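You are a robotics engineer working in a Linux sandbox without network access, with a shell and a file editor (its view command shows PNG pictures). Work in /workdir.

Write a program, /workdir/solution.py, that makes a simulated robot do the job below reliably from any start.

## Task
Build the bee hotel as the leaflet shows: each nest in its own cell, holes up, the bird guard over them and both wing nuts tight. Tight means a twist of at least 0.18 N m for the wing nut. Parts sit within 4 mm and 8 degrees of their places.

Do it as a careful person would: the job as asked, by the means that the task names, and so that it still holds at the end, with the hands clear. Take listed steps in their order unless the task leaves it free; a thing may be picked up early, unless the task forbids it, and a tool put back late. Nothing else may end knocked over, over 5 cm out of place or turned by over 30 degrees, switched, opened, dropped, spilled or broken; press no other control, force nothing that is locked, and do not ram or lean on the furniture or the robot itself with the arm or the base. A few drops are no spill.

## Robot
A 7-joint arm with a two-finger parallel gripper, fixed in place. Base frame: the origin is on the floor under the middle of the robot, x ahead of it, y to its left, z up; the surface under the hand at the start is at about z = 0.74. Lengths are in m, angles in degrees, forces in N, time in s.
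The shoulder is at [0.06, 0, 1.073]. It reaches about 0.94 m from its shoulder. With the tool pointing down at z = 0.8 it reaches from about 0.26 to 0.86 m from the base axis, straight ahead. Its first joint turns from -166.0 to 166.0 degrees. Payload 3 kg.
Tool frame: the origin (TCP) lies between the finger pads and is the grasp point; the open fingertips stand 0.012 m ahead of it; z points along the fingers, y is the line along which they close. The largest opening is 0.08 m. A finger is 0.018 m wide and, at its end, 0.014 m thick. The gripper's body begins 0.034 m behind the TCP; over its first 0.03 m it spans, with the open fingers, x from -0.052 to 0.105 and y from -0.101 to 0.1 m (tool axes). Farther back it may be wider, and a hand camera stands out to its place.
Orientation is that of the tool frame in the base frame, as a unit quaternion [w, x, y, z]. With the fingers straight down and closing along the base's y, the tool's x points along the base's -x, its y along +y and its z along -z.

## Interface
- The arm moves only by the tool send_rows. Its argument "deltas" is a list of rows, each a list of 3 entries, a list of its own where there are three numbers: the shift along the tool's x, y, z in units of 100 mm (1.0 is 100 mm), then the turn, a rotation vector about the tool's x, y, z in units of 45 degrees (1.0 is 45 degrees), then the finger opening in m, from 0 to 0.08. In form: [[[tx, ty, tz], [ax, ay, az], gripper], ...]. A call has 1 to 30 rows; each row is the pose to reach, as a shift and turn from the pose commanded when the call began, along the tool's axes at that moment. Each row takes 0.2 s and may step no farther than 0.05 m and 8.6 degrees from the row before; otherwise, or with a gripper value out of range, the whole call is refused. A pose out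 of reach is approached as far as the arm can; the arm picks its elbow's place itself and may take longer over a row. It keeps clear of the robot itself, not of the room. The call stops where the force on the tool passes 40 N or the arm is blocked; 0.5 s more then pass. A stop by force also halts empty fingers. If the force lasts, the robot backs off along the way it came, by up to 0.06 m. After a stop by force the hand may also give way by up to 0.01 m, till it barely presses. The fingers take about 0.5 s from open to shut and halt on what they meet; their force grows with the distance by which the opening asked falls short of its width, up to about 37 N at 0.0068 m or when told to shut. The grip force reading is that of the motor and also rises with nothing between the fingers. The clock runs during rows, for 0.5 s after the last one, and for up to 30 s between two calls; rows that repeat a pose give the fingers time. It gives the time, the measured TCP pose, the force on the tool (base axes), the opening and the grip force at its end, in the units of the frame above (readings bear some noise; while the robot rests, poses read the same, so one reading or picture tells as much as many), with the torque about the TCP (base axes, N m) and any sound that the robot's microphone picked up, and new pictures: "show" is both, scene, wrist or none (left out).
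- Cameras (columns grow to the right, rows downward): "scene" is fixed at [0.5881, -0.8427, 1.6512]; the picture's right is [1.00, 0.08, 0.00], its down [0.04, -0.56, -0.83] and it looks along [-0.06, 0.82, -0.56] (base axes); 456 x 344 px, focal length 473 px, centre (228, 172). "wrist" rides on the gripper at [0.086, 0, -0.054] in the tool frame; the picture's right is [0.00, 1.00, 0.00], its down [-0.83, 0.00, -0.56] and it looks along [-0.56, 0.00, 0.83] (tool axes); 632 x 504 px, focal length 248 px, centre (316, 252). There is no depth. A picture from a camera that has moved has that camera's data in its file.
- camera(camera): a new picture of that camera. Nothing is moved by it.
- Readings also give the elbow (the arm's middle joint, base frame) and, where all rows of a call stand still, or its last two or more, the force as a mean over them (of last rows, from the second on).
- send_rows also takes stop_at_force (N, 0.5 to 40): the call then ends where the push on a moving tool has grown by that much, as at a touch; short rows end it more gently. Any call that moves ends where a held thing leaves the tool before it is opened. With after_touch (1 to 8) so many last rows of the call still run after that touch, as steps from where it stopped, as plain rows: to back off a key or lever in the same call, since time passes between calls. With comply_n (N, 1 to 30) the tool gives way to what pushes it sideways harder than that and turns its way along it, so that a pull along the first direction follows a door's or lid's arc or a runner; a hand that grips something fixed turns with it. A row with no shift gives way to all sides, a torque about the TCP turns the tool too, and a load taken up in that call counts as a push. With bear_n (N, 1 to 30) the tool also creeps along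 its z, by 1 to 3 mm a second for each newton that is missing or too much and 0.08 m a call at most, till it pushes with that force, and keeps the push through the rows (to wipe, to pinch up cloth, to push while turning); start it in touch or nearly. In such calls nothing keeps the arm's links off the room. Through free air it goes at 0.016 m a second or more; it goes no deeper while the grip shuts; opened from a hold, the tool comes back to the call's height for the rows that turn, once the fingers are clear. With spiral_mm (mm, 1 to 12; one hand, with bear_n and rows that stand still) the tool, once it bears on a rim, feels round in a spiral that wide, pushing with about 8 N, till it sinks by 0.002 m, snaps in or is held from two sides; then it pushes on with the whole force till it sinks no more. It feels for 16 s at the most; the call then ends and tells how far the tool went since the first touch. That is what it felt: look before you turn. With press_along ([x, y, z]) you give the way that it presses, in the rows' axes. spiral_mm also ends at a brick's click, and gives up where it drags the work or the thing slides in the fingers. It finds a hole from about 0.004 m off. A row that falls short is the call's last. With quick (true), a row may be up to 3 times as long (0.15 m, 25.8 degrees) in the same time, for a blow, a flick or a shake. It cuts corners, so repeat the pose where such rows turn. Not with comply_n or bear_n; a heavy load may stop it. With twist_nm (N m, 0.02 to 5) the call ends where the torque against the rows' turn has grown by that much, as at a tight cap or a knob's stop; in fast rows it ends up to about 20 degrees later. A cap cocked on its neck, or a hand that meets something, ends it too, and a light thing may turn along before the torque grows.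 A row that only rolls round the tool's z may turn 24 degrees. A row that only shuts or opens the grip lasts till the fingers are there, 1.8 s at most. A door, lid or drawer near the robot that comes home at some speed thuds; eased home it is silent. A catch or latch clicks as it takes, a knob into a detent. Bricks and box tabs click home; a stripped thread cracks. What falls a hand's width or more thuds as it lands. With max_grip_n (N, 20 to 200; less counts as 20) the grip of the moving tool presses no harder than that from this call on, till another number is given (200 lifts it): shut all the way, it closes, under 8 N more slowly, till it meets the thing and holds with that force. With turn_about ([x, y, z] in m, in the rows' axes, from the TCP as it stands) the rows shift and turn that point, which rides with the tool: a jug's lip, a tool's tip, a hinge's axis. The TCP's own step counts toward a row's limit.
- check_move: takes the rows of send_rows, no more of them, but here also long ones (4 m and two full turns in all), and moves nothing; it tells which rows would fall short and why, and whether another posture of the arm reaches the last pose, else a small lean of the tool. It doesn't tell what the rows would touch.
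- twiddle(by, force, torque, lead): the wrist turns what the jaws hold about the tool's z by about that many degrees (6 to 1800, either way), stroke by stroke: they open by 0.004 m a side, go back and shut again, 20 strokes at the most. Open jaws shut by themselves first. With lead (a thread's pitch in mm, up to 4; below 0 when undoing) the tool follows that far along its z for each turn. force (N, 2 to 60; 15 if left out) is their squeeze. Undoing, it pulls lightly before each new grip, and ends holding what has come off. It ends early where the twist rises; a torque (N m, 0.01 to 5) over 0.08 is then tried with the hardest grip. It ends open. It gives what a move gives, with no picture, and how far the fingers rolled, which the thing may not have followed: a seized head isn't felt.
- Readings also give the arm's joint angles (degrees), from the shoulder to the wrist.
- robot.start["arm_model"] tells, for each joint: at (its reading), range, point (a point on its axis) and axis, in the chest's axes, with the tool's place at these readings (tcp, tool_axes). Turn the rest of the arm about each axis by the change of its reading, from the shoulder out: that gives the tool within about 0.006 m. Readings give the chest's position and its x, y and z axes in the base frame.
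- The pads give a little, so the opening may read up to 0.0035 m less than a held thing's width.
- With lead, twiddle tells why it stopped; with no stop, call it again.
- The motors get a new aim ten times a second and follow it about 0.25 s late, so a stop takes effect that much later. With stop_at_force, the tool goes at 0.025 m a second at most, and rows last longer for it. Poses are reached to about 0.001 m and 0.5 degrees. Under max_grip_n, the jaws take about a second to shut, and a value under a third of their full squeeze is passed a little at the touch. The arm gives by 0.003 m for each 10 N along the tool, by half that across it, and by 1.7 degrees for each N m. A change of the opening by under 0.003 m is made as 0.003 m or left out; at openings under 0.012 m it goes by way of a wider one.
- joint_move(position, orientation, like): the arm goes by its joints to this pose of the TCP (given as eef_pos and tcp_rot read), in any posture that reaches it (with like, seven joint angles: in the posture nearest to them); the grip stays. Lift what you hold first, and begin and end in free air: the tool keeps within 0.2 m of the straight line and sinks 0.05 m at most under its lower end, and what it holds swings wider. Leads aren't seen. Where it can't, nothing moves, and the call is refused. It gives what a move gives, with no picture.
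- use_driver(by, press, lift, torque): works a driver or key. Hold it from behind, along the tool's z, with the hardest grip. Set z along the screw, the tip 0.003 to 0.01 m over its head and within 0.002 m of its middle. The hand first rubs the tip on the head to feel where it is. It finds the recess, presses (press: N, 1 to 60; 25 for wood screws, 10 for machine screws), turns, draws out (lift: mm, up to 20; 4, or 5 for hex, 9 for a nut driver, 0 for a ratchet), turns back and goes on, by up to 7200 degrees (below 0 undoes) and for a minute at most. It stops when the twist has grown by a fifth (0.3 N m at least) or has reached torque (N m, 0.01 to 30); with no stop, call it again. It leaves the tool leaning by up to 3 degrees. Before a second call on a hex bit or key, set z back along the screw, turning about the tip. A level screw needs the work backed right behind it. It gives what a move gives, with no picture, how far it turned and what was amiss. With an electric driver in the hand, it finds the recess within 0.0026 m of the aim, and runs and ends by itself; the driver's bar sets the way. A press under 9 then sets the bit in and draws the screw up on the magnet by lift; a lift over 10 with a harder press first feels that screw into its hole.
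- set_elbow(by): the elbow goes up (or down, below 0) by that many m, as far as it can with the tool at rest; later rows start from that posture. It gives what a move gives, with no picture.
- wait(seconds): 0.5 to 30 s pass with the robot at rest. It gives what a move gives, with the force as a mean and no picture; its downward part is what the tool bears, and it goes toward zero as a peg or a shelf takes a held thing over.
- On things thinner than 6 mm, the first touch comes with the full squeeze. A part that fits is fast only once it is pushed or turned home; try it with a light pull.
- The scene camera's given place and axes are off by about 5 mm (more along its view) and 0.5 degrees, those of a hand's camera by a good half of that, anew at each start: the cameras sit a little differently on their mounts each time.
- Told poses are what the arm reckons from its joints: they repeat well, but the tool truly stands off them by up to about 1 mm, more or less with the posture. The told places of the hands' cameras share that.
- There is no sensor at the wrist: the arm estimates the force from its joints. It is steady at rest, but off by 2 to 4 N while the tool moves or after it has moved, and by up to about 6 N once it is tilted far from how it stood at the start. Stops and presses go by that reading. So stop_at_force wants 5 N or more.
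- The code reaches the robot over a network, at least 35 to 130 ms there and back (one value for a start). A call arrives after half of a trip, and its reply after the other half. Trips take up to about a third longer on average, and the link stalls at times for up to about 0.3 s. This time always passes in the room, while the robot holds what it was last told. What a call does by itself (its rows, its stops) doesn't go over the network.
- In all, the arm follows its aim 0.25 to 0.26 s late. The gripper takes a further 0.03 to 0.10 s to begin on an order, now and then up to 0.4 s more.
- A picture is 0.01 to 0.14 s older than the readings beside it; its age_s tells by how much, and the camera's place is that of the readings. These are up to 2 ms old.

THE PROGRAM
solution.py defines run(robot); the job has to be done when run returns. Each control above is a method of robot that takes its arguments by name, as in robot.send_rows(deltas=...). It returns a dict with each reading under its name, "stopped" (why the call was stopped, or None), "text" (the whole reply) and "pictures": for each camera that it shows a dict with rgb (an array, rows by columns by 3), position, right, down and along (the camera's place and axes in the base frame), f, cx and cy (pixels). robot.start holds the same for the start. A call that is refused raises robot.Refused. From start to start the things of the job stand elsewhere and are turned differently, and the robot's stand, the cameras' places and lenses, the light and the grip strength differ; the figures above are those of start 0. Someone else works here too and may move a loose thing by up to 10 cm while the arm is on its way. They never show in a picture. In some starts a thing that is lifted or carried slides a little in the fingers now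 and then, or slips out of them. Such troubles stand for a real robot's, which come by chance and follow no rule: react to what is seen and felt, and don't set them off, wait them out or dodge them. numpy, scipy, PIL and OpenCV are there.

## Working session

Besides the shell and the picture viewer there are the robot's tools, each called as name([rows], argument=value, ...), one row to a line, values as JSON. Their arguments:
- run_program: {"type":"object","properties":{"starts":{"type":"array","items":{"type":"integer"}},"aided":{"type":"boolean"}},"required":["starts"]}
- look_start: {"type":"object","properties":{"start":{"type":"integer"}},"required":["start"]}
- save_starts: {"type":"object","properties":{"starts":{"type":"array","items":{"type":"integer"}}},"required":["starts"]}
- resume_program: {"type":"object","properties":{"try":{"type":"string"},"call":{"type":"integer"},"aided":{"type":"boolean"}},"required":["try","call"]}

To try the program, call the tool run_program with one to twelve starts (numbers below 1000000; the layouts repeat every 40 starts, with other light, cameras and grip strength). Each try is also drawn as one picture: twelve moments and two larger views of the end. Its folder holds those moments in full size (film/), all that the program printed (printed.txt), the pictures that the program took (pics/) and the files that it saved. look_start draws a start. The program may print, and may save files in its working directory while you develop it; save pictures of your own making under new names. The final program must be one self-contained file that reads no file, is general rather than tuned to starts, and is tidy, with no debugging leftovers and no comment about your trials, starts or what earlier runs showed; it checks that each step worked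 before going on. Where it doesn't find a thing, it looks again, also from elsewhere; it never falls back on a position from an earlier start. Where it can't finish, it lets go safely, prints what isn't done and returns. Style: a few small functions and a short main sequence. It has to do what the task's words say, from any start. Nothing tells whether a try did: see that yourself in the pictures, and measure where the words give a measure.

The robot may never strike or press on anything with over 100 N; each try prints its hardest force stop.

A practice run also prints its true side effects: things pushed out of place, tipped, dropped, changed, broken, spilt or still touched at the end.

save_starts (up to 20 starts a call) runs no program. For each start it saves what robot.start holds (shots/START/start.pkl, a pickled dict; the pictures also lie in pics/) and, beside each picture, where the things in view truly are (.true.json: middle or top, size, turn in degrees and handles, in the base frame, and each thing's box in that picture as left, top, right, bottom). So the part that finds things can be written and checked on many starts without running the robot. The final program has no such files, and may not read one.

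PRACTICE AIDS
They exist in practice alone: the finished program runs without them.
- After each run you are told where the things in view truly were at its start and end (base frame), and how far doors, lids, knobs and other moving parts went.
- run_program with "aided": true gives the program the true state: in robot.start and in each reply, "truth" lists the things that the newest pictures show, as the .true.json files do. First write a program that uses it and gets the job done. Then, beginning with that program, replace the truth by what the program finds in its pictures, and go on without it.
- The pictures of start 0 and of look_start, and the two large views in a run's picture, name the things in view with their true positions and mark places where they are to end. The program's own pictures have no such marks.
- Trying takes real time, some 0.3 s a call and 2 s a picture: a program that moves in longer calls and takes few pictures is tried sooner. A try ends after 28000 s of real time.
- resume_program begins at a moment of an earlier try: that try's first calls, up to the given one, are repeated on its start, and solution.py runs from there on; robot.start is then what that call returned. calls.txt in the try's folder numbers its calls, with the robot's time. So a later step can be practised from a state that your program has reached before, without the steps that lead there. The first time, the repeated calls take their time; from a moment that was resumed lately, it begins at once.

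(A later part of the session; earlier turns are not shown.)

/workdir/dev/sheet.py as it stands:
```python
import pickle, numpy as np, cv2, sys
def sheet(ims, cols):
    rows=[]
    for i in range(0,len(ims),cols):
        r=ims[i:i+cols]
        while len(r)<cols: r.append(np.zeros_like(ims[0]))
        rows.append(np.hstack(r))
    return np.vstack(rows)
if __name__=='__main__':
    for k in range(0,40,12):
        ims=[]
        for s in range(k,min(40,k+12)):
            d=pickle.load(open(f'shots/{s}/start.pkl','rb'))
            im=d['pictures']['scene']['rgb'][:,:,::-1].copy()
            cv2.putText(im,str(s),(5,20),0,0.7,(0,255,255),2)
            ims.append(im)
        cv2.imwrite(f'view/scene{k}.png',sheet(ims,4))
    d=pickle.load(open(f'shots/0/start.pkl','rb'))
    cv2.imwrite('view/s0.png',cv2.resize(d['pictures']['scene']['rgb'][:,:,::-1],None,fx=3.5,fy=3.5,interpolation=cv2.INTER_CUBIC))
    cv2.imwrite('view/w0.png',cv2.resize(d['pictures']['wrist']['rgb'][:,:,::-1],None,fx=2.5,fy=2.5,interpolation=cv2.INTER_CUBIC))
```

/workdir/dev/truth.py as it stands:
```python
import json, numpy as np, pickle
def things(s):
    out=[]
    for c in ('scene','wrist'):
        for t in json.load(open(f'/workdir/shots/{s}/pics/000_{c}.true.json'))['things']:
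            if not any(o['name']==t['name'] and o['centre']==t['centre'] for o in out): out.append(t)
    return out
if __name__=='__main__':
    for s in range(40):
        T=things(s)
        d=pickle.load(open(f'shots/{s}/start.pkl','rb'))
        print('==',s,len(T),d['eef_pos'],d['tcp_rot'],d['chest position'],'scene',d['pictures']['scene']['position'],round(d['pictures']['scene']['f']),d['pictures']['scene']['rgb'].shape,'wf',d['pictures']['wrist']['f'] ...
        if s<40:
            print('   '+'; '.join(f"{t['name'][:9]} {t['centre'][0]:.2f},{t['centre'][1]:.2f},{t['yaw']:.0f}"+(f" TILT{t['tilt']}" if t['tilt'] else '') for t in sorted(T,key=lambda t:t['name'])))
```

```bash
cd /workdir && cat src/e_parts.py src/f_search.py
```

```text
# ---------------------------------------------------------------- the parts

@dataclass
class Rest:
    """A way to lie: the pose on a support, the height and tint of the face seen from above, the turn
    after which that face looks the same, the heights of likely supports, and turns that it can't tell."""
    attitude: np.ndarray
    face: float
    tint: tuple
    period: float
    levels: tuple = (0,)
    unseen_turns: tuple = (0,)


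@dataclass(eq=False)
class Kind:
    """A sort of thing: its ways to lie, its grasps with their widths, and its poses that count as one."""
    name: str
    shape: Shape
    rests: list
    grasps: tuple = ()
    twins: tuple = ()
    slack: tuple = (6, 6, 0, 0, 0, 4)


@dataclass(eq=False)
class Thing:
    """A thing that was seen, its pose in the case once it is built in, and the hand's poses in tries to pick it."""
    kind: Kind
    pose: np.ndarray
    seat: np.ndarray = None
    lost: bool = False
    tries: tuple = ()

    @property
    def shape(self):
        return self.kind.shape

    @property
    def skin(self):
        return apply(self.pose, self.shape.skin)

    @property
    def middle(self):
        return apply(self.pose, self.shape.middle)

    @property
    def fallen(self):
        return bool(self.pose[2, 2] < 0.97)


def upright(*details):
    return Rest(np.eye(4), *details)


def lying(radius, face, tint, levels=(0,), unseen_turns=(0,)):
    return Rest(shift(z=radius) @ turn(x=90), face, tint, 180, levels, unseen_turns)


def flipped(height):
    return shift(z=height) @ turn(x=180)


def spins(step):
    return [turn(z=yaw) for yaw in range(0, 360, step)]


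def grasps(width, places, pitches=(0,), yaw=0):
    return [(shift(*place) @ pointing(yaw, pitch), width) for place, pitch in product(places, pitches)]


def nest(name, shape, rests, step):
    by_top = grasps(50, [(0, 0, 85)], (0, -15, 15, -30, 30, -38, 38, -45, 45))
    by_side = grasps(50, [(-5, 0, z) for z in (45, 20, 70)], (90, 75, 105))
    ways = [(end @ grasp, width) for end in (np.eye(4), flipped(90)) for grasp, width in by_top + by_side]
    return Kind(name, shape, rests, ways, spins(step))


def block(name, rows, pitch, radius, tint):
    side = np.add(tint, (-0.15, 0.05, -0.05))
    return nest(name, block_shape(rows, pitch, radius), [upright(90, tint, 90), lying(25, 50, side, (0,), (0, 180))], 90)


def divider(name, shape, tint, offset):
    rests = [upright(70, tint, 180, (0, 15)), lying(3, 6, tint, (0, 15))]
    return Kind(name, shape, rests, grasps(6, [(-offset, 0, 63), (offset, 0, 63)], (0, -15, 15)), spins(180))


STEEL = (0.43, 0.29, 0.02)
CASE = Kind("case", case_shape(), [upright(94, (-0.23, 0.97, -0.17), 360)], slack=(8, 8, 6, 0, 0, 4))
LEAFLET = Kind("leaflet", leaflet_shape(), [upright(10, (0.5, 0.3, 0.0), 180, (0,), (0, 180))], slack=(25, 25, 0, 0, 0, 4))
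BOARD = Kind("divider board", board_shape(), [upright(15, (-0.5, 0.58, -0.25), 180, (0,), (0, 180))])
LONG = divider("long divider", divider_shape(176, (-29, 29), 35, 70), (0.46, 0.34, -0.16), 43)
SHORT = divider("short divider", divider_shape(118.5, (0,), 0, 35), (0.38, 0.43, -0.27), 16)
SPACER = Kind("spacer", spacer_shape(), [upright(38, STEEL, 1, (0, 4, 15)), lying(6.5, 8, STEEL, (0, 4, 15))],
              grasps(13, [(0, 0, 34)], (0, -15, 15, -30, 30)) + grasps(13, [(0, 0, 29)], (-90, -75, -60, -45, 45, 60, 75, 90))
              + [(shift(z=19) @ turn(x=90) @ pointing(0), 38)],
              spins(15) + [flipped(38) @ spin for spin in spins(15)], (6, 6, 2, 0, 0, 4))
GREY = block("grey nest block", 2, 32, 3.8, (0.29, 0.31, -0.03))
PALE = block("pale nest block", 3, 16.5, 3.5, (0.34, 0.44, -0.29))
BROWN = block("brown nest block", 4, 12, 2.3, (-0.13, 0.56, -0.27))
RED = block("red nest block", 5, 9, 2.3, (-0.14, 0.94, -0.31))
LOG = nest("nest log", log_shape(), [upright(90, (0.46, 0.36, -0.16), 60), lying(25, 32, (-0.88, 0.55, -0.23, 0.4), (0,), (0, 180))], 15)
LOG.grasps += grasps(50, [(0, 0, 95)], (0, -15, 15))
REED = nest("reed bundle", round_shape(25, 75, [(0, 25), (75, 25), (85, 24.2)]).rod(0, 0, 24.2, 75, 85).prism(circle(0, 0, 14), 85, 90),
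            [upright(86, (-0.05, 0.44, -0.42, 0.7), 1), lying(25, 32, (-0.18, 0.0, -0.55), (0,), (0, 180))], 15)
NESTS = (GREY, PALE, BROWN, RED, LOG, REED)
GUARD = Kind("bird guard", guard_shape(), [upright(5.7, (-0.19, 0.59, -0.27), 180)],
             grasps(18, [(0, y, 18) for y in (0, -25, 25)], (0, -15, 15, -30, 30), 90), spins(180))
NUT = Kind("wing nut", nut_shape(), [upright(12.3, (0.25, 0.38, -0.5), 1, (21,), range(0, 180, 30))],
           grasps(17, [(0, 0, 15.5)]), spins(180), (6, 6, 0, 0, 0, 15))


# ---------------------------------------------------------------- finding

def likeness(view, rest, known):
    """Per pixel: how like the face's tint it is, and its weight, which is nil on taller known things."""
    weight = view.steepness.copy()
    for thing in known:
        for corners in (apply(thing.pose, corners) for corners in thing.shape.corners):
            if corners[:, 2].max() > TABLE + rest.levels[-1] + rest.face + 3:
                hull = cv2.convexHull(np.int32(view.pixels(apply(inverse(view.camera), corners)).clip(-9999, 9999)))
                cv2.fillConvexPoly(weight, hull, 0)
                cv2.polylines(weight, [hull], True, 0, 5)
    mottle = rest.tint[3] if len(rest.tint) > 3 else 0.28
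    unlike = (((view.tint - np.float32(rest.tint[:3])) / np.float32([mottle, 0.14, 0.13])) ** 2).sum(2)
    return np.dstack([np.exp(-unlike / 2) * weight, weight])


def ground_map(views, layers, height, centre, cells, grain):
    """The weighted mean of the views' layers on a level plane."""
    x, y = centre[:2] - grain * cells
    plane = np.array([[grain, 0, x], [0, grain, y], [0, 0, height], [0, 0, 1]])
    total = 0
    for view, layer in zip(views, layers):
        lens = np.array([[view.focal, 0, view.centre[0]], [0, view.focal, view.centre[1]], [0, 0, 1]])
        total += cv2.warpPerspective(layer, lens @ inverse(view.camera)[:3] @ plane, (2 * cells + 1,) * 2,
                                     flags=cv2.WARP_INVERSE_MAP | cv2.INTER_LINEAR)
    return total[..., 0] / (total[..., 1] + 1e-3)


def stencil(shape, rest, centre, cells, grain):
    """Weights that compare a thing's face with its holes and its surroundings."""
    plane = np.mgrid[-cells:cells + 1, -cells:cells + 1][::-1].reshape(2, -1).T * grain + centre[:2]
    points = apply(inverse(rest.attitude), np.c_[plane, np.full(len(plane), rest.face - 1.5)])
    gaps, holes = shape.gaps(points), np.zeros(len(points), bool)
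    for x, y, z, radius in shape.bores:
        holes |= (norm(points[:, :2] - (x, y)) < radius - 0.4) & (abs(z - rest.face) < 2)
    parts = [(gaps < 0) & ~holes, (gaps > 0.5) & (gaps < 3 * grain), holes]
    face, *rims = [part / part.sum() for part in parts if part.any()]
    return np.float32(face - np.mean(rims, 0)).reshape(2 * cells + 1, -1)


def sightings(shape, rest, views, known, centre, radius):
    """Likely poses of a shape that lies in the given way, with the contrast of its face at each."""
    skin = apply(rest.attitude, shape.skin)
    face = skin[abs(skin[:, 2] - rest.face) < 7] * [1, 1, 0]
    centred = (face.min(0) + face.max(0)) / 2
    size = norm(face - centred).max()
    grain = max(1.5, size / 55)
    half, cells = int(size / grain) + 4, int((radius + size) / grain)
    weights, layers = stencil(shape, rest, centred, half, grain), [likeness(view, rest, known) for view in views]
    for level in rest.levels:
        ground = ground_map(views, layers, TABLE + level + rest.face, centre, cells, grain)
        best, best_yaw = np.zeros_like(ground), np.zeros_like(ground)
        for yaw in np.arange(0, rest.period, max(4, 250 / size)):
            turned = cv2.warpAffine(weights, cv2.getRotationMatrix2D((half, half), -yaw, 1), weights.shape)
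            contrast = cv2.filter2D(ground, -1, turned)
            best_yaw[contrast > best] = yaw
            best = np.maximum(best, contrast)
        for _ in range(6):
            _, contrast, _, (column, row) = cv2.minMaxLoc(best)
            cv2.circle(best, (column, row), int(np.clip(size, 15, 30) / grain), 0, -1)
            x, y = centre[:2] + grain * (np.array([column, row]) - cells)
            if contrast > 0.12:
                for yaw in best_yaw[row, column] + np.array(rest.unseen_turns):
                    yield standing(x, y, TABLE + level, yaw) @ shift(*-centred) @ rest.attitude, contrast


def overlaps(shape, pose, known):
    core = apply(pose, np.vstack([(corners + corners.mean(0)) / 2 for corners in shape.corners]))
    return any((thing.shape.gaps(apply(inverse(thing.pose), core)) < 0).mean() > 0.15 for thing in known)


def table_outline(views, centre):
    bare = Rest(np.eye(4), 0, (0, 0, 0), 1)
    ground = ground_map(views, [likeness(view, bare, []) for view in views], TABLE, centre, 200, 4)
    outlines, _ = cv2.findContours(np.uint8(ground > 0.4), cv2.RETR_EXTERNAL, cv2.CHAIN_APPROX_SIMPLE)
    return np.float32(centre[:2] + 4 * (cv2.convexHull(max(outlines, key=cv2.contourArea))[:, 0] - 200))


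def inside(outline, point):
    return cv2.pointPolygonTest(outline, (float(point[0]), float(point[1])), True)


def find(kind, views, known, table, centre, radius):
    """The most convincing thing of a kind, besides the known ones, that the views show near a place."""
    best, found = 0.1, None
    for rest in kind.rests:
        for pose, contrast in sightings(kind.shape, rest, views, known, centre, radius):
            if inside(table, spot(pose)) < -40 or (kind is LEAFLET and apply(inverse(pose), SHOULDER)[1] > 0):
                continue
            nearest = sorted(views, key=lambda view: -view.sight_of(spot(pose)))[:8 if kind is LEAFLET else 3]
            slacks = [kind.slack] if rest is kind.rests[0] or kind is SPACER else [(10, 10, 0, 0, 0, 6), (8, 8, 10, 12, 12, 5)]
            pose, share = tightest_fit(kind.shape, pose, nearest, slacks, known)
            LOGF.append((kind.name, rest is kind.rests[0], pose, contrast, share, overlaps(kind.shape, pose, known)))
            if share > 0.48 and contrast * share**2 > best and not overlaps(kind.shape, pose, known):
                best, found = contrast * share**2, Thing(kind, pose)
        if best > 0.25:
            break
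        best = max(best, 0.13 * (kind is not SPACER))
    return found

LOGF = []
```

```bash
cd /workdir && cat src/g_plan.py src/h_bench.py
```

```text
# ---------------------------------------------------------------- planning

SQUARE = [np.eye(4)]
ASKEW = [turn(x=roll, z=yaw) for roll, yaw in product((0, -6, 6, -10, 10), (0, -12, 12, -22, 22))]


class Obstacles:
    """The skin points of some things, and the room that they and the table leave."""

    def __init__(self, things):
        self.points = np.vstack([np.zeros((1, 3)), *(thing.skin for thing in things)])

    def room(self, shape, pose):
        local, corners = apply(inverse(pose), self.points), np.vstack(shape.corners)
        near = ((local > corners.min(0) - 30) & (local < corners.max(0) + 30)).all(1)
        return min(shape.gaps(local[near]).min(initial=30), lowest(shape, pose) - TABLE)

    def room_for_arm(self, hand, opening):
        links = posture(hand)[1]
        axis = np.vstack([beads(a, b, 50) for a, b in zip(links, links[1:])])
        arm = min(cdist(axis, self.points[::7]).min(), axis[:, 2].min() - TABLE) - 65
        return min(arm, self.room(hand_shape(round(opening)), hand))


def lowest(shape, pose):
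    return apply(pose, np.vstack(shape.corners))[:, 2].min()


def raised(pose, by):
    return shift(z=by) @ pose


def lean(hand):
    return np.degrees(np.arccos(np.clip(-hand[2, 2], -1, 1)))


def can_rise(hand, height, leeway=0):
    return all(strain(raised(hand, by)) < leeway for by in range(0, height + 1, 35))


def awkwardness(hand):
    return lean(hand) + abs(polar(hand)[5] - 45) / 15 + max(strain(hand) + 12, 0)


def picks(thing, others, skews):
    """The ways to reach a thing without touching anything, best first: their costs, the hand's pose on the
    thing before and after the fingers have squared it up, and the width between the fingers."""
    kind, obstacles, options = thing.kind, Obstacles(others), []
    floor = max(TABLE, lowest(thing.shape, thing.pose)) + (4.5 if kind is GUARD else 1.5)
    for twin, (grasp, width), skew in product(kind.twins, kind.grasps, skews):
        hand = thing.pose @ twin @ grasp @ skew
        if lean(hand) > 53 or abs(hand[2, 1]) > 0.3:
            continue
        rise = max(0, floor - lowest(hand_shape(width + 12), hand))
        on_pads = (abs(rise * hand[2, :3]) < (7.5, 1.6, 10)).all()
        failed = sum(norm(six_of(inverse(earlier) @ hand)) < 14 for earlier in thing.tries) > 1
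        if on_pads and not failed and can_rise(hand, 70):
            hand = raised(hand, rise)
            room, reach = obstacles.room_for_arm(hand, width + 12), inverse(thing.pose) @ hand
            if room > 1.2:
                cost = awkwardness(hand) + 5 * max(9 - room, 0) + 50 * abs(hand[2, 1]) + 2 * norm(six_of(skew))
                options.append((cost, reach, inverse(twin) @ reach @ inverse(skew), width))
    return sorted(options, key=lambda option: option[0])


def setting(kind, grasp, width, goal, obstacles, near=None, leeway=0):
    """How to bring a thing in this grasp to its goal: the cost, the thing's pose, and the height
    above that pose at which the fingers have to let go. None if there is no way."""
    best = None
    for pose in (goal @ twin for twin in kind.twins if twin[2, 2] > 0):
        hand = pose @ grasp
        cost = awkwardness(hand) - lean(hand) / 2 + (0 if near is None else abs(polar(hand)[5] - polar(near)[5]))
        if lean(hand) < 63 + leeway and can_rise(hand, 140, leeway):
            for rise in range(1, 34 + leeway, 2):
                if best and cost + 2 * rise > best[0]:
                    break
                if obstacles.room_for_arm(raised(hand, rise), width + 7) > 2:
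                    best = cost + 2 * rise, pose, rise
    return best


def plan(thing, goals, others, skews=SQUARE):
    """The best way to take a thing to the first of the goals that it can be brought to, and that goal; or None."""
    obstacles, options = Obstacles(others), picks(thing, others, skews)
    for goal in goals if options else []:
        best, tried = None, {}
        for cost, reach, grasp, width in options:
            if best and cost > best[0]:
                break
            key = tuple(np.round(grasp, 1).flat)
            if key not in tried:
                tried[key] = setting(thing.kind, grasp, width, goal, obstacles)
            if tried[key] and (not best or cost + tried[key][0] < best[0]):
                best = cost + tried[key][0], reach, grasp, width
        if best:
            return best[1:], goal
    return None


def free_places(thing, others, table):
    """A few poses on the bare table within easy reach and well away from everything; best first."""
    points, rated, places = Obstacles(others).points[::5, :2], [], []
    for radius, azimuth in product(range(430, 680, 30), range(-120, 121, 4)):
        place = SHOULDER[:2] + radius * heading(azimuth)[:2]
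        room = min(norm(points - place).min(), 2 * inside(table, place), 150)
        rated.append((room - 0.05 * norm(place - thing.middle[:2]), standing(*place, TABLE, azimuth)))
    for worth, place in sorted(rated, key=lambda entry: -entry[0]):
        if not places or (worth > 50 and all(apart(place, other) > 80 for other in places)):
            places.append(place)
    return places[:4]


def goals_aside(thing, others, table):
    """Poses to set a thing aside in: upright, or else, for a fallen one, lying so that it can be stood up."""
    places = free_places(thing, others, table)
    yield from (place for place in places if thing.fallen or apart(place, thing.pose) > 70)
    for place, yaw, rest in product(places, (0, 180, 30, 210, -30, 150), thing.kind.rests[1:] * thing.fallen):
        goal = place @ turn(z=yaw) @ rest.attitude @ shift(z=-thing.shape.middle[2])
        if plan(Thing(thing.kind, goal), places, others):
            yield goal


def plan_aside(thing, others, table):
    return (plan(thing, goals_aside(thing, others, table), others)
            or plan(thing, goals_aside(thing, others, table), others, ASKEW))


def viewpoint(target, distance, spin, things):
    """A hand pose near the given spin from which the camera has a clear look at a point."""
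    obstacles, ray = Obstacles(things), unit(CAMERA[:3, :3] @ (0, -0.2, 1))
    options = product(range(-90, 181, 30), (0, 15, -20, -40), (distance, distance + 70, distance + 140))
    options = sorted(options, key=lambda option: abs(option[0] - spin) + 3 * abs(option[1]) + option[2])
    for blockers, (yaw, pitch, far) in product((things, []), options):
        axes = pointing(bearing(target - SHOULDER) + yaw, pitch)
        hand = shift(*(target - apply(axes, spot(CAMERA) + far * ray))) @ axes
        eye = spot(hand @ CAMERA)
        hidden = any(t.shape.hides(apply(inverse(t.pose), [target]), apply(inverse(t.pose), eye), -1)[0]
                     for t in blockers if t.skin[:, 2].max() > target[2] + 10 and t.kind is not CASE)
        if not hidden and strain(hand) < 0 and obstacles.room_for_arm(hand, OPEN) > 20:
            return hand
    return None


def detours(start, goal, cruise):
    """Ever wider ways from one pose to another: straight, over the top, and round near the shoulder."""
    if apart(start, goal) < 150:
        yield [goal]
    ways = [*((cruise + more, 999, 1) for more in (0, 30, 60, 120, 180)), (cruise + 30, 740, 0), (cruise + 90, 700, 0),
            (cruise + 120, 620, 1), (1130, 520, 0), (1130, 520, 1)]
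    for height, radius, leaning in ways:
        ends = [raised(pose, np.clip(height - pose[2, 3], 0, 999 if radius == 999 else 90)) for pose in (start, goal)]
        tops = [from_polar(min(r, radius), azimuth, max(z, height), leaning * lean_x, leaning * lean_y, spin)
                for r, azimuth, z, lean_x, lean_y, spin in map(polar, ends)]
        yield [ends[0], *tops, ends[1], goal]


# ---------------------------------------------------------------- the bench

class Bench:
    """The arm, the things that it knows of, and the one that it holds."""

    def __init__(self, robot, kinds):
        scene = camera_pose(robot.start["pictures"]["scene"])
        self.middle = spot(scene) + scene[:3, 2] * (TABLE - scene[2, 3]) / scene[2, 2]
        self.things = [Thing(kind, shift(*self.middle), lost=True) for kind in kinds]
        self.arm, self.case = Arm(robot), self.things[0]
        self.table = self.held = self.grasp = None

    def besides(self, *things):
        return [other for other in self.things if other not in things and not other.lost]

    def travel(self, goal):
        """Goes to a pose by the first way that keeps the hand and its load clear of everything,
        and feels its way once it is lower than the tops of the nests."""
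        arm, obstacles = self.arm, Obstacles(self.besides(self.held))
        loads = [(self.held.shape, inverse(self.grasp))] if self.held else []

        def room(hand):
            return min([obstacles.room_for_arm(hand, max(arm.gap, arm.aim)),
                        *(obstacles.room(shape, hand @ pose) for shape, pose in loads)])

        def hang(hand):
            return max(hand[2, 3] - lowest(shape, hand @ pose) for shape, pose in [(hand_shape(0), np.eye(4)), *loads])

        over = raised(goal, max(0, TABLE + 97 + hang(goal) - goal[2, 3]))
        needed = min(12, 0.7 * min(room(arm.pose), room(over)) - 1.5)
        for corners in detours(arm.pose, over, TABLE + (110 if loads else 170) + max(hang(arm.pose), hang(goal))):
            poses = [pose for a, b in zip([arm.pose, *corners], corners) for pose in route(a, b, 15)]
            if room(goal) > 1.5 and all(strain(pose) < 6 and room(pose) > needed for pose in poses):
                arm.go(*corners)
                if over[2, 3] > goal[2, 3] and not arm.feel(goal):
                    raise Trouble("the hand met something on its way down")
                return
        raise Trouble("there is no clear way for the arm")

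    def look(self):
        view = self.arm.look()
        if self.held:
            self.held.pose = self.arm.pose @ inverse(self.grasp)
        return view

    def look_at(self, point, distance, spins):
        """Pictures of a point from several sides, as far as the arm gets there."""
        views = []
        for spin in spins:
            hand = viewpoint(point, distance, spin, self.besides(self.held))
            if hand is not None:
                self.travel(hand)
                views.append(self.look())
        return views

    def sweep(self, radius=570, spin=90):
        """Pictures along an arc high over the table."""
        azimuths, views = bearing(self.middle - SHOULDER) + np.linspace(-56, 52, 8), []
        for azimuth in azimuths if polar(self.arm.pose)[1] < azimuths[4] else azimuths[::-1]:
            axes, eye = pointing(azimuth + spin, 19), SHOULDER + radius * heading(azimuth) + 52 * UP
            self.travel(shift(*(eye - spot(axes @ CAMERA))) @ axes)
            views.append(self.look())
        return views

    def place(self, thing, pose):
        thing.pose, thing.lost = pose, False
        for part in self.things:
            if part.seat is not None and thing is self.case:
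                part.pose = pose @ part.seat

    def refit(self, thing, views, across=5):
        """Brings a thing's pose up to date; tells whether the views show it about where it was."""
        slack = (across, across, 1.5 * (thing.kind in (SPACER, NUT)), 0, 0, across * (2 if thing.kind is NUT else 0.8))
        pose, share = fit(thing.shape, thing.pose, views, slack, self.besides(thing))
        expected = not thing.lost and norm(apply(pose, thing.shape.middle) - thing.middle) < 3
        there = share > (0.55 if not expected else 0.28 if thing.kind is SPACER else 0.42)
        if there:
            self.place(thing, pose)
        return there

    def expect(self, thing, views):
        if not self.refit(thing, views):
            thing.lost = True
            raise Trouble(f"the {thing.kind.name} is not where it was")

    def discover(self, things, views, radius=650):
        """Looks in the views for those of the things that are lost, round their last places."""
        for thing in things:
            found = thing.lost and views and find(thing.kind, views, self.besides(thing), self.table, thing.middle, radius)
            if found:
                self.place(thing, found.pose)

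    def review(self, point):
        """Looks anew at the loose things near a point."""
        views = self.look_at(np.r_[point[:2], TABLE + 45], 300, (-45, 45, 135))
        near = [thing for thing in self.things if thing.seat is None and thing is not self.held
                and thing.kind is not LEAFLET and norm(thing.middle[:2] - point[:2]) < 220]
        for thing in near if views else []:
            thing.lost = not self.refit(thing, views)
        self.discover(near, views, 200)

    def search(self, thing):
        """Looks for a lost thing, first round its last place and then along arcs over the whole table."""
        if thing.lost:
            self.review(thing.middle)
        for radius, spin in ((570, 90), (480, -60), (680, 150)):
            if thing.lost:
                self.discover([thing, *self.things], self.sweep(radius, spin), 800)
        if thing.lost:
            raise Trouble(f"the {thing.kind.name} is nowhere to be seen")


def calibrate(case, views):
    level = raised(case.pose, TABLE - case.pose[2, 3])
    case.pose, _ = fit(case.shape, level, views, (8, 8, 0, 0, 0, 3, 3, 3, 4, 0.5, 0.5, 0.5))


def survey(bench):
    """Finds the case and the leaflet, measures the camera's mount on the case, and finds all else."""
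    case, leaflet = bench.things[:2]
    views = bench.sweep()
    bench.table = table_outline(views, bench.middle)
    bench.discover([case], views)
    bench.search(case)
    calibrate(case, views)
    bench.discover([leaflet], views)
    bench.search(leaflet)
    rounds = bench.look_at(apply(case.pose, (0, 25, 82)), 270, (150, 60, -30, -90))
    calibrate(case, rounds)
    bench.table = table_outline(views, bench.middle)
    bench.discover(bench.things, views + rounds)
    for thing in bench.things:
        bench.search(thing)
    return True
```

```bash
cd /workdir && cat src/i_handle.py src/j_main.py; cat dev/instr.py; cat dev/l.sh dev/tr.sh
```

```text
# ---------------------------------------------------------------- handling

TIGHT, THREAD, NUT_DOWN = 0.3, 1.0, 136.5
MOTTLED = 0.17


def lift_clear(obstacles, shape, pose, room):
    """The least height to raise a shape by, so that it has the given room there and above."""
    return next((by + 3 for by in range(150, 0, -3) if obstacles.room(shape, raised(pose, by)) < room), 3)


def take(bench, thing, reach, grasp, width):
    """Looks closely at a thing and shuts the fingers on it; fingers that come askew square it up."""
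    arm, top = bench.arm, thing.skin[:, 2].max()
    arm.aim = OPEN
    far = bench.look_at(np.r_[thing.middle[:2], top], 240 if thing.kind in (GUARD, LONG) else 190, [polar(thing.pose @ reach)[5]])
    bench.expect(thing, far)
    above = max(top + 22 - lowest(fingers_shape(0), thing.pose @ reach),
                lift_clear(Obstacles(bench.besides(thing)), hand_shape(OPEN), thing.pose @ reach, 15))
    bench.travel(raised(thing.pose @ reach, above))
    near = [bench.look()]
    bench.expect(thing, near)
    bench.refit(thing, near + far, 2)
    arm.aim, hand = min(width + 12, OPEN), thing.pose @ reach
    arm.go(raised(hand, above - 8))
    if not arm.feel(hand):
        raise Trouble(f"the fingers met something at the {thing.kind.name}")
    arm.grip(0)
    if abs(arm.gap + 1 - width) > 3.5:
        thing.lost = True
        raise Trouble(f"the fingers missed the {thing.kind.name}")
    thing.pose = hand @ inverse(grasp)


def pick(bench, thing, reach, grasp, width):
    thing.tries += (thing.pose @ reach,)
    take(bench, thing, reach, grasp, width)
    bench.held, bench.grasp = thing, grasp
    clear = lift_clear(Obstacles(bench.besides(thing)), thing.shape, thing.pose, 8)
    bench.arm.go(raised(bench.arm.pose, 30 + min(50, clear)))


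def check_grasp(bench, view):
    """Measures how the held thing sits between the fingers; tells whether the view shows it."""
    held, slacks = bench.held, ((1, 0.5, 1, 0.7, 0.7, 0.7), (5, 0.6, 7, 1.5, 8, 1.5))
    pose, share = tightest_fit(held.shape, held.pose, [view], slacks, bench.besides(held), view.hand)
    if share > 0.45:
        held.pose, bench.grasp = pose, inverse(pose) @ view.hand
    return share > 0.45


def line_up(bench, goal_of, on_case):
    """Brings the held thing just over its goal, by the camera; gives its pose at the goal and the release height."""
    held = bench.held
    for attempt in range(6):
        obstacles = Obstacles(bench.besides(held))
        way = setting(held.kind, bench.grasp, bench.arm.gap + 1, goal_of(), obstacles, bench.arm.pose if attempt else None, 5)
        if not way:
            raise Trouble(f"the {held.kind.name} can't be set down from this grasp")
        _, pose, rise = way
        above = lift_clear(obstacles, held.shape, pose, 5) + (15 if attempt == 0 else 0)
        hand = raised(pose @ bench.grasp, max(above, rise))
        if attempt > 1 and max(apart(bench.arm.pose, hand), *abs(six_of(inverse(bench.arm.pose) @ hand)[3:])) < 0.3 * (attempt + 1):
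            bench.arm.go(hand)
            return pose, rise
        (bench.arm.go if attempt else bench.travel)(hand)
        view = bench.look()
        if not check_grasp(bench, view) and on_case:
            raise Trouble(f"the {held.kind.name} does not sit in the fingers as it should")
        if on_case:
            bench.expect(bench.case, [view])
    raise Trouble(f"the {held.kind.name} does not line up")


def let_go(bench):
    arm = bench.arm
    arm.grip(arm.gap + 8)
    bench.held = None
    arm.go(raised(arm.pose, 75))


def put(bench, goal_of, on_case):
    """Lowers the held thing to its goal and lets go; where it is blocked, tries a little to each side."""
    arm, held = bench.arm, bench.held
    for aside in ((0, 0), (0, 0), (0, 1), (0, -1), (1, 0), (-1, 0)):
        pose, rise = line_up(bench, lambda: goal_of() @ shift(*aside), on_case)
        start, end = arm.pose, raised(pose @ bench.grasp, rise)
        if arm.feel(end) or arm.pose[2, 3] < end[2, 3] + 4.5:
            held.pose = pose
            return let_go(bench)
        arm.go(start)
    raise Trouble(f"the {held.kind.name} does not go in")


def put_down(bench):
    """Lays the held thing on a free place, however it sits in the fingers."""
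    arm, held = bench.arm, bench.held
    place = free_places(held, bench.besides(held), bench.table)[0]
    hand = from_polar(*polar(place)[:2], TABLE + 230, *polar(arm.pose)[3:])
    with suppress(Trouble):
        bench.travel(shift(*(spot(place) - apply(hand @ inverse(bench.grasp), held.shape.middle))[:2]) @ hand)
    arm.feel(raised(arm.pose, TABLE + 3 - lowest(hand_shape(0), arm.pose)))
    held.pose, held.lost = arm.pose @ inverse(bench.grasp), True
    let_go(bench)


def sits_in(thing, goal):
    errors = [six_of(inverse(goal @ twin) @ thing.pose) for twin in thing.kind.twins]
    return any(norm(error[:2]) < 2.8 and abs(error[2]) < 5 and norm(error[3:]) < 9 for error in errors)


def confirm(bench, thing):
    """Checks on a fresh picture that a thing is where it was put."""
    slacks = (1, 1, 6, 1, 1, 2), (4, 4, 6, 1, 1, 2)
    pose, share = tightest_fit(thing.shape, thing.pose, [bench.look()], slacks, bench.besides(thing))
    if share < 0.4 or not sits_in(Thing(thing.kind, pose), thing.pose):
        thing.lost = True
        raise Trouble(f"the {thing.kind.name} is not where it was put")


def mottle(views, pose, others):
    """How speckled the top of a lying nest looks; for a hidden top, a value between plain and holed."""
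    view = max(views, key=lambda view: unit(spot(view.camera) - spot(pose)) @ pose[:3, 2])
    face = apply(pose, [(x, y, 90) for x, y in product(range(-18, 19), repeat=2) if np.hypot(x, y) < 21])
    face = face[view.shows(face, others)]
    if len(face) < 500 or unit(spot(view.camera) - face[0]) @ pose[:3, 2] < 0.3:
        return MOTTLED
    pairs = [face + step * unit(cross(UP, pose[:3, 2])) for step in (-1.5, 1.5)]
    left, right = sample(view.tint, view.pixels(apply(inverse(view.camera), pairs)))[..., 0]
    return (left - right).std()


def find_holes(bench, nest):
    """Looks at both ends of a fallen nest and takes the more mottled one for that with the holes."""
    ends, views = [nest.pose, nest.pose @ flipped(90)], []
    for end in ends:
        target = apply(end, (0, 0, 170))
        views += bench.look_at(target, 150, [wrap(bearing(-end[:3, 2]) - bearing(target - SHOULDER), -135)])
    if views:
        nest.pose = max(ends, key=lambda end: mottle(views, end, bench.besides(nest)))
    bench.expect(nest, views)


def set_aside(bench, thing):
    """Moves a thing to a free place within easy reach; tells whether the hand can get at it."""
    if thing.kind in NESTS and thing.fallen:
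        find_holes(bench, thing)
    way, goal = plan_aside(thing, bench.besides(thing), bench.table) or (None, None)
    if way:
        pick(bench, thing, *way)
        put(bench, lambda: goal, False)
    return bool(way)


def make_way(bench, thing):
    """Moves a thing that can't be built in from where it is, or else a nest that is in the hand's way."""
    nests = [other for other in bench.besides(thing) if other.kind in NESTS and other.seat is None]
    nests.sort(key=lambda other: apart(other.pose, thing.pose))
    return set_aside(bench, thing) or any(
        plan_aside(thing, bench.besides(thing, *nests[:count + 1]), bench.table) and set_aside(bench, other)
        for count, other in enumerate(nests[:3]))


def build_in(bench, kind, seat):
    """Makes one move toward having a thing of the kind in the seat; tells whether it is there."""
    loose = [thing for thing in bench.things if thing.kind is kind and thing.seat is None]
    for thing in [bench.case, *loose]:
        bench.search(thing)
    done = next((thing for thing in loose if sits_in(thing, bench.case.pose @ seat)), None)
    for thing in loose:
        planned = not (done or bench.held or (thing.fallen and kind in NESTS)) and plan(thing, [bench.case.pose @ seat], bench.besides(thing))
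        if planned:
            pick(bench, thing, *planned[0])
    if bench.held:
        done = bench.held
        put(bench, lambda: bench.case.pose @ seat, True)
        confirm(bench, done)
    if done:
        done.seat = inverse(bench.case.pose) @ done.pose
    elif not any(make_way(bench, thing) for thing in loose):
        raise Trouble(f"the hand can't get at the {kind.name}")
    return bool(done)


def tighten(bench, seat):
    """Turns the nut on a stud down by half turns until the twist that it bears is measured to be tight.
    The twist is the change of the torque as the fingers let go, which the joints' friction doesn't enter."""
    arm, twist, (grasp, width) = bench.arm, 0.0, NUT.grasps[0]
    nut = min((thing for thing in bench.things if thing.kind is NUT), key=lambda nut: apart(nut.pose, bench.case.pose @ seat))
    bench.search(nut)
    twin = min(NUT.twins, key=lambda twin: abs(polar(nut.pose @ twin @ grasp)[5] - 85))
    take(bench, nut, twin @ grasp, grasp, width)
    for stroke in range(30):
        degrees = polar(arm.pose)[5] + 85
        if twist > TIGHT / 2 or not arm.roll(degrees, degrees / 360 * THREAD + (stroke == 0), twist_nm=0.35):
            arm.roll(8 if twist > TIGHT / 2 else 4, stride=3)
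            held = arm.twist_at_rest()
            arm.grip(26)
            twist = held - arm.twist_at_rest()
        nut.pose = arm.pose @ inverse(grasp)
        if twist > TIGHT or nut.pose[2, 3] < TABLE + NUT_DOWN - 3:
            break
        if polar(arm.pose)[5] < -30:
            arm.grip(50)
            arm.roll(-180, stride=23)
        arm.grip(0)
    let_go(bench)
    if twist < TIGHT or nut.pose[2, 3] > TABLE + NUT_DOWN + 4:
        raise Trouble("a wing nut is not tight")
    nut.seat = inverse(bench.case.pose) @ nut.pose
    return True


def free_hand(bench):
    """Gets the hand empty and clear after a trouble."""
    arm, held, twisted = bench.arm, bench.held, "out of reach" in bench.arm.reply["text"]
    if held:
        arm.grip(0)
    if held and arm.gap < 2.5:
        held.pose, held.lost, bench.held = arm.pose @ inverse(bench.grasp), True, None
    if not bench.held:
        arm.grip(arm.gap + 8)
    arm.send(route(arm.pose, raised(arm.pose, np.clip(TABLE + 200 - arm.pose[2, 3], 0, 130)), 20))
    if twisted or "out of reach" in arm.reply["text"]:
        arm.unwind(from_polar(500, polar(arm.pose)[1], 1120, 0, 0, 45))
    if bench.held:
        put_down(bench)


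def recover(bench):
    """Frees the hand and looks anew at the things round it; a held thing is kept while the case is sought."""
    place = spot(bench.arm.pose)
    if not (bench.held and bench.case.lost):
        free_hand(bench)
        bench.arm.aim = OPEN
        if bench.table is not None:
            bench.review(place)


def persist(bench, step, *details):
    """Repeats a step until it tells that it is done, and recovers from its troubles."""
    trouble = None
    for _ in range(10):
        try:
            if trouble:
                recover(bench)
            trouble = None
            if step(bench, *details):
                return
        except (Trouble, bench.arm.robot.Refused) as error:
            trouble = error
    raise Trouble(trouble or "the parts are in each other's way")


# ---------------------------------------------------------------- the job

STUDS = (-61, 61)
STEPS = [(LONG, shift(0, 0, 12.5)), (SHORT, standing(-29, 0, 12.5, 90)), (SHORT, standing(29, 0, 12.5, 90)),
         *((SPACER, shift(0, y, 82.5)) for y in STUDS),
         (LOG, shift(0, 93.5, 12.5)), (REED, shift(0, 29, 12.5)), (PALE, shift(-58, 29, 12.5)), (RED, shift(58, 29, 12.5)),
         (BROWN, shift(0, -29, 12.5)), (GREY, shift(-58, -29, 12.5)), (REED, shift(58, -29, 12.5)),
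         (GUARD, shift(0, 0, 120.5)), *((NUT, shift(0, y, 142)) for y in STUDS)]
KINDS = [CASE, LEAFLET, LONG, SHORT, SHORT, BOARD, GUARD, LOG, PALE, RED, GREY, BROWN, REED, REED, NUT, NUT, SPACER, SPACER]


def give_up(bench, trouble):
    with suppress(Trouble, bench.arm.robot.Refused):
        free_hand(bench)
    left = [thing.kind.name for thing in bench.things if thing.kind.grasps and thing.seat is None]
    print(f"Not finished: {trouble}. Not built in: {', '.join(left) or 'nothing'}.")


def run(robot):
    bench = Bench(robot, KINDS)
    try:
        persist(bench, survey)
        for kind, seat in STEPS:
            persist(bench, build_in, kind, seat)
            if kind is NUT:
                persist(bench, tighten, seat)
        print("The bee hotel is built and both wing nuts are tight.")
    except Trouble as trouble:
        give_up(bench, trouble)


# ---- development instrumentation
import pickle as _pk, traceback as _tb, time as _time
np.set_printoptions(precision=2,suppress=True,linewidth=200)
_TRUTH={}; _L=open('log.txt','w'); _N=[0]; _B=[None]; _FITS=[]
def log(*a): print(f'[{_N[0]}]',*a,file=_L,flush=True)
class _Robot:
    def __init__(s,r): s.r=r; s.start=r.start; s.Refused=r.Refused
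    def __getattr__(s,n):
        def f(**k):
            o=getattr(s.r,n)(**k); _N[0]+=1
            if n=='camera': s.last=o
            elif o.get('stopped') or 'out of reach' in o['text'] or 'sound' in o['text'] or 'heard' in o['text']:
                log('  CALL',n,{a:b for a,b in k.items() if a!='deltas'},'|',' ; '.join(l for l in o['text'].split('\n') if not l.startswith(('chest','elbow','tcp_rot','joints allow','time_s','truth','wrist_t','grasp_f'))).replace('the commanded pose','').replace('joint angles','j')[:330])
            return o
        return f
_KEYS={'stopped','text','time_s','eef_pos','tcp_rot','ft_force','wrist_torque','opening','grasp_force','joint angles','elbow','chest position','chest axes','pictures','mean force',"joints allow a turn about the tool's z of",'truth'}
_fit=fit; _infind=[0]
def _name(shape): return next((v.name for v in globals().values() if isinstance(v,Kind) and v.shape is shape),'?')
def fit(shape,pose,views,slack,others=(),pivot=None):
    q,sh=_fit(shape,pose,views,slack,others,pivot)
    if not _infind[0]:
        pv=shift(*apply(pose,shape.middle)) if pivot is None else pivot
        log('   fit',_name(shape),'hand' if pivot is not None else '',f'{sh:.2f}',six_of(inverse(pv)@q@inverse(pose)@pv),[v.n for v in views])
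        _FITS.append(dict(name=_name(shape),before=pose,after=q,share=sh,slack=slack,pivot=pivot,views=[(v.n,v.hand,v.gap) for v in views],mount=_B[0].arm.mount,others=[(t.kind.name,t.pose) for t in others]))
    return q,sh
_find=find
def find(kind,*a):
    _infind[0]=1; LOGF.clear(); t=_find(kind,*a); _infind[0]=0
    rows=sorted([(round(c*s*s,2),round(c,2),round(float(s),2)) for _,_,_,c,s,o in LOGF if not o])[::-1][:3]
    log('  find',kind.name,t and (t.middle.round(0),round(t.pose[2,2],1)),[tuple(map(float,r)) for r in rows]); return t
_look=Arm.look
def _lk(s):
    was=s.pose; v=_look(s); v.n=_N[0]; v.gap=s.gap; e=six_of(inverse(was)@s.pose)
    if abs(e).max()>0.7: log('   pose off',e)
    b=_B[0]; tr=s.robot.last.get('truth')
    if b and tr:
        _TRUTH[_N[0]]=tr
        for t in b.things:
            c=[x for x in tr if x['name'].endswith(t.kind.name)]
            if not c or t.kind in (CASE,LEAFLET,BOARD) or (t.lost and _N[0]<30): continue
            m=apply(s.pose@inverse(b.grasp),t.shape.middle) if t is b.held else t.middle
            x=min(c,key=lambda x:norm(1000*np.array(x['centre'])-m)); e=1000*np.array(x['centre'])-m
            if t is b.held: log('   TRUE held',t.kind.name,'err(tool)',e@s.pose[:3,:3],'tilt',x['tilt'],'believed',round(np.degrees(np.arccos(min(1,abs((s.pose@inverse(b.grasp))[2,2])))),1))
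            elif norm(e)>6 and (len(c)>1 or sum(o.kind is t.kind for o in b.things)==1): log('   TRUE off',t.kind.name,e,'at',x['centre'],'tilt',x['tilt'])
    return v
Arm.look=_lk
def _wrap(owner,name,show):
    f=getattr(owner,name) if owner else globals()[name]
    def g(*a,**k):
        t=_time.process_time()
        try: r=f(*a,**k)
        except Trouble as e: log(' TROUBLE in',name,':',e); raise
        s=show(r,*a,**k)
        if s is not None: log(s,f'({_time.process_time()-t:.1f}s)' if _time.process_time()-t>2 else '')
        return r
    setattr(owner,name,g) if owner else globals().__setitem__(name,g)
_wrap(Arm,'feel',lambda r,s,goal,*a,**k:f'  feel {r} left {spot(s.pose)-spot(goal)}')
_wrap(Arm,'grip',lambda r,s,o:f'  grip {o} gap {s.gap:.1f} f {s.reply["grasp_force"]}')
_wrap(None,'plan',lambda r,t,*a:f' plan {t.kind.name} '+(f'{polar(t.pose@r[0][0])} g {spot(r[0][1])} w {r[0][2]} goal {polar(r[1])[:3]} up {r[1][2,2]:.1f}' if r else 'NONE'))
_wrap(None,'line_up',lambda r,b,*a,**k:f'  lined up rise {r[1]} {polar(b.arm.pose)} in case {six_of(inverse(b.case.pose)@r[0])}')
_wrap(None,'build_in',lambda r,b,k,*a:f'=== build_in {k.name} {r} t={b.arm.reply["time_s"]}')
_wrap(None,'tighten',lambda r,b,*a:f'=== tighten {r} z={b.arm.pose[2,3]-75-15.5-TABLE:.1f} t={b.arm.reply["time_s"]}')
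_wrap(Arm,'twist_at_rest',lambda r,s:f'  twist reading {r} gap {s.gap:.1f} z {s.pose[2,3]-15.5-TABLE:.1f}')
_wrap(Bench,'review',lambda r,s,p:f'  reviewed {p} lost {[t.kind.name for t in s.things if t.lost]}')
_wrap(None,'mottle',lambda r,v,p,o:f'  mottle {r:.3f}')
_wrap(None,'set_aside',lambda r,b,t:f'=== set_aside {t.kind.name} {r} fallen {t.fallen}')
_wrap(Arm,'unwind',lambda r,s,g:f'  unwound {s.reply["joint angles"]}')
_search=Bench.search; _miss=[0]
def _srch(s,t):
    try: _search(s,t)
    except Trouble:
        _miss[0]+=1
        if _miss[0]>1: raise RuntimeError('dev: gave up on '+t.kind.name)
        raise
Bench.search=_srch
_wrap(None,'put_down',lambda r,b:'  put down')
_init=Bench.__init__
Bench.__init__=lambda s,*a:(_init(s,*a),_B.__setitem__(0,s))[0]
_wrap(None,'recover',lambda r,b:f'=== recovered')
_wrap(None,'survey',lambda r,b,*a:f'=== surveyed, mount {six_of(inverse(CAMERA)@b.arm.mount)} bias {spot(b.arm.bias)}')
_run=run
def run(robot):
    try: _run(_Robot(robot))
    except Exception: s=_tb.format_exc(); log(s); print(s.strip().split('\n')[-1][:200])
    b=_B[0]; _pk.dump(dict(things=[(t.kind.name,t.pose,t.seat,t.lost) for t in b.things],mount=b.arm.mount,bias=b.arm.bias,table=b.table,middle=b.middle,call=_N[0]),open('state.pkl','wb'))
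    _pk.dump(_FITS,open('fits.pkl','wb')); _pk.dump(_TRUTH,open('truth.pkl','wb'))
l () 
{ 
    grep -v '^  File\|^    [a-z~^ ]\|pose off\|feel True\|grip' runs/$1/log.txt | awk -F'[][]' -v a=$2 -v b=$3 '$2>=a && $2<=b' | sed 's/np.float64//g; s/array//g; s/  */ /g; s/-0\. /0 /g; s/0\. /0 /g' | cut -c1-${4:-170};
    echo
}
#!/bin/bash
# usage: dev/tr.sh RUNPREFIX  -- troubles of all starts of a run
for d in /workdir/runs/$1*; do echo "## $(basename $d) $(tail -1 $d/printed.txt | cut -c1-100)"; grep 'TROUBLE in \(build_in\|survey\|tighten\|recover\|inspect\)\|heard\|feel False\|=== tighten\|=== set_aside\|DEV DROP\|reviewed.*\[.[a-z]\|put down\|unwound\|passed its limit\|Error' $d/log.txt | grep -v 'dev drop' | sed 's/  */ /g; s/TROUBLE in //; s/CALL.*heard/heard/; s/=== //; s/reviewed.*lost/lost/; s/ nest block//; s/set_aside/aside/; s/build_in ://' | cut -c1-${2:-90} | head -${3:-40} | tr '\n' '|'; echo; done
```

```bash
cd /workdir && cat dev/tlie.py dev/off.py dev/drop2.py dev/sub.py; ls runs | tail -30; ls runs/027_start14 runs/027_start14/pics | head -30
```

```text
"""Offline: find fallen things in the review pictures of runs."""
import sys; sys.path.insert(0,'/workdir/dev')
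import off; from off import *
for r in sys.argv[1:]:
    R=Replay(r); T=pickle.load(open(R.d+'/truth.pkl','rb')); _,st=load_state(r); seen=[]
    for f in R.F:
        if len(f['views'])!=3 or f['share']>0.52: continue
        kind=kind_named(f['name']); n=f['views'][-1][0]
        c=[x for v in f['views'] for x in T.get(v[0],[]) if x['name'].endswith(kind.name) and abs(x['tilt'])>8]
        if not c: continue
        x=min(c,key=lambda x:norm(1000*np.array(x['centre'])-spot(f['before']))); m=1000*np.array(x['centre'])
        if norm(m[:2]-spot(f['before'])[:2])>220 or any(norm(m-s)<5 for s in seen): continue
        seen.append(m); R.arm.mount=f['mount']; V=[R.view(*v) for v in f['views']]; O=[Thing(kind_named(a),b) for a,b in f['others']]
        tints=[]
        for v in V:
            p=v.pixels(apply(inverse(v.camera),m+[0,0,m[2]-TABLE])).astype(int)
            if (p>3).all() and p[0]<628 and p[1]<318: tints.append(v.tint[p[1]-2:p[1]+3,p[0]-2:p[0]+3].mean((0,1)))
        off.LOGF.clear(); t0=time.time(); t=find(kind,V,O,st['table'],spot(f['before']),200)
        rows=sorted([(round(c*s*s,2),round(c,2),round(float(s),2)) for _,_,_,c,s,o in off.LOGF if not o])[::-1][:3]
        print(r[:3],n,kind.name[:6],'tilt',x['tilt'],'tint',np.median(tints,0) if tints else None,'err',t and (t.middle-m).round(1),t and round(np.degrees(np.arccos(t.pose[2,2]))),[tuple(map(float,r)) for r in rows],f'{time.time()-t0:.0f}s')
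"""Offline helpers: load run pictures as Views."""
import sys,glob,json,os,pickle,time,re
sys.path.insert(0,'/workdir/dev')
for f in sorted(glob.glob('/workdir/src/*.py')): exec(compile(open(f).read(),f,'exec'))
from sheet import sheet
import truth as _t
class FakeArm:
    def __init__(s): s.mount=CAMERA; s.gap=80; s.bias=np.eye(4)
def picture(f):
    p=json.load(open(f[:-4]+'.json')); p['rgb']=cv2.imread(f)[...,::-1].copy(); return p
def mkview(p,arm,gap=80):
    arm.pose=arm.bias@camera_pose(p)@inverse(CAMERA); arm.gap=gap; v=View(p,arm); v.rgb=p['rgb']; return v
def run_dir(r): return glob.glob(f'/workdir/runs/{r}*')[0] if not os.path.isdir(r) else r
def run_views(r,which=slice(1,9),arm=None):
    arm=arm or FakeArm(); fs=sorted(glob.glob(run_dir(r)+'/pics/*_wrist.png'))[which]
    return arm,[mkview(picture(f),arm) for f in fs]
KEY={'bee hotel case':'case','long divider':'long','short divider':'short','spacer':'spacer','pale nest block':'pale','reed bundle':'reed','red nest block':'red','grey nest block':'grey','brown nest block':'brown','nest log':'log','bird guard':'guard','wing nut':'nut'}
def true_pose(t):
    c=1000*np.array(t['centre']); n=KEY.get(t['name']); P=standing(*c,t['yaw'])
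    if n=='case': return P@shift(0,-35.4,-74.5)
    if n=='spacer' and t['tilt']>45: return P@turn(x=90)@shift(z=-19)
    return P@shift(z=-{'long':35,'short':35,'spacer':19,'guard':8,'nut':11}.get(n,45))
def truths(start): return [(KEY[t['name']],true_pose(t)) for t in _t.things(start%40) if t['name'] in KEY]
def overlay(v,items,fx=2,box=None,others=()):
    pts=[v.trace(s,p,p,others)[0] for s,p in items]; allp=np.vstack(pts+[np.zeros((0,2))])
    if box is None: x0,y0,x1,y1=0,0,632,470
    elif len(box)==2:
        c=(allp.max(0)+allp.min(0))/2 if len(allp) else np.array([316,252]); x0,y0=np.clip(c-np.array(box)/2,0,np.array([632,504])-box).astype(int); x1,y1=x0+box[0],y0+box[1]
    else: x0,y0,x1,y1=box
    im=cv2.resize(v.rgb[y0:y1,x0:x1,::-1],None,fx=fx,fy=fx,interpolation=cv2.INTER_CUBIC)
    for p in (allp+0.5-[x0,y0])*fx-0.5: cv2.circle(im,(int(round(p[0])),int(round(p[1]))),1 if fx>1.5 else 0,(255,0,255),-1)
    return im
np.set_printoptions(precision=2,suppress=True,linewidth=160)
K=dict(case=CASE,long=LONG,short=SHORT,spacer=SPACER,pale=PALE,red=RED,grey=GREY,brown=BROWN,log=LOG,reed=REED,guard=GUARD,nut=NUT,board=BOARD,leaflet=LEAFLET)
def kind_named(n): return next(v for v in globals().values() if isinstance(v,Kind) and v.name==n)
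class Replay:
    def __init__(s,r):
        s.d=run_dir(r); s.F=pickle.load(open(s.d+'/fits.pkl','rb')); s.files=sorted(glob.glob(s.d+'/pics/*_wrist.png')); s.arm=FakeArm()
        s.cams=[int(l.split()[0]) for l in open(s.d+'/calls.txt') if l.split()[-1]=='camera']
        s.files=[f for f in s.files if not f.endswith('/000_wrist.png')]
    def view(s,n,hand,gap):
        p=picture(s.files[s.cams.index(n)]); s.arm.pose=hand; s.arm.gap=gap; v=View(p,s.arm); v.rgb=p['rgb']; v.n=n; v.age=p.get('age_s'); return v
    def get(s,n,name=None,k=0):
        f=[f for f in s.F if f['views'][0][0]==n and (name is None or f['name'].startswith(name))][k]; s.arm.mount=f['mount']
        f['V']=[s.view(*v) for v in f['views']]; f['shape']=kind_named(f['name']).shape; f['O']=[Thing(kind_named(a),b) for a,b in f['others']]; return f
    def show(s,n,name=None,fx=1.5,box=None,which='after',k=0):
        f=s.get(n,name,k); im=overlay(f['V'][0],[(f['shape'],f[which])],fx,box,f['O']); cv2.putText(im,f"{n} {f['share']:.2f}",(5,20),0,0.6,(0,255,255),2); return im
def load_state(r):
    st=pickle.load(open(run_dir(r)+'/state.pkl','rb')); return [Thing(kind_named(t[0]),*t[1:]) for t in st['things']],st

def _run(robot):
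    bench=Bench(robot,KINDS); persist(bench,survey); arm=bench.arm; rng=np.random.default_rng(int(bench.case.pose[0,3]*10))
    for k,kind in enumerate([NUT,NUT,SHORT,SHORT,LONG,GUARD]):
        t=next(t for t in bench.things if t.kind is kind and not t.tries)
        try:
            o=picks(t,bench.besides(t),SQUARE)[0]; pick(bench,t,*o[1:])
            if k:
                p=free_places(t,bench.besides(t),bench.table)[0]
                bench.travel(from_polar(*polar(p)[:2],arm.pose[2,3]+70,0,0,rng.uniform(0,90)))
            else: arm.go(shift(2,2,0)@arm.pose)
            place=spot(arm.pose); arm.aim=60
            try: arm.send([arm.pose@shift(4*j,0,0)@turn(y=3*j) for j in range(6)])
            except Trouble: pass
            log('=== DEV DROP',kind.name); bench.held=None; t.lost=True; t.pose=arm.pose@inverse(bench.grasp); arm.aim=80
            arm.go(raised(arm.pose,60)); bench.review(place)
            c=[x for x in arm.robot.last['truth'] if x['name'].endswith(kind.name)]; x=min(c,key=lambda x:norm(1000*np.array(x['centre'][:2])-place[:2]))
            log('=== LANDED',kind.name,x['centre'],'tilt',x['tilt'],'yaw',x['yaw'],'dist',norm(1000*np.array(x['centre'][:2])-place[:2]).round(),'lost',t.lost)
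            if t.lost: t.pose=shift(*(1000*np.array(x['centre'])-t.shape.middle*[1,1,0]))@shift(z=-20); t.lost=False
            if kind is NUT: bench.look_at(1000*np.array(x['centre']),130,(0,90))
        except Exception as e: log('=== LANDED fail',kind.name,e); t.tries+=(np.eye(4),); free_hand(bench)
def sub(f,*pairs):
    import glob
    f=glob.glob('/workdir/src/'+f+'*')[0] if '/' not in f else f
    s=open(f).read()
    for a,b in zip(pairs[::2],pairs[1::2]):
        assert s.count(a)==1,(f,a,s.count(a)); s=s.replace(a,b)
    open(f,'w').write(s)
023_start16
023_start19
023_start31
023_start5
023_start7
023_start8
024_start1
024_start15
024_start19
024_start4
025_start1
025_start15
025_start19
025_start4
026_start10
026_start11
026_start12
026_start13
026_start14
026_start16
026_start17
026_start18
026_start20
026_start21
026_start8
026_start9
027_start11
027_start14
027_start21
027_start4
runs/027_start14:
calls.txt
film
film.png
fits.pkl
log.txt
pics
printed.txt
solution.py
state.pkl
truth.pkl

runs/027_start14/pics:
000_scene.json
000_scene.png
000_wrist.json
000_wrist.png
004_wrist.json
004_wrist.png
006_wrist.json
006_wrist.png
008_wrist.json
008_wrist.png
011_wrist.json
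011_wrist.png
013_wrist.json
013_wrist.png
015_wrist.json
015_wrist.png
018_wrist.json
```

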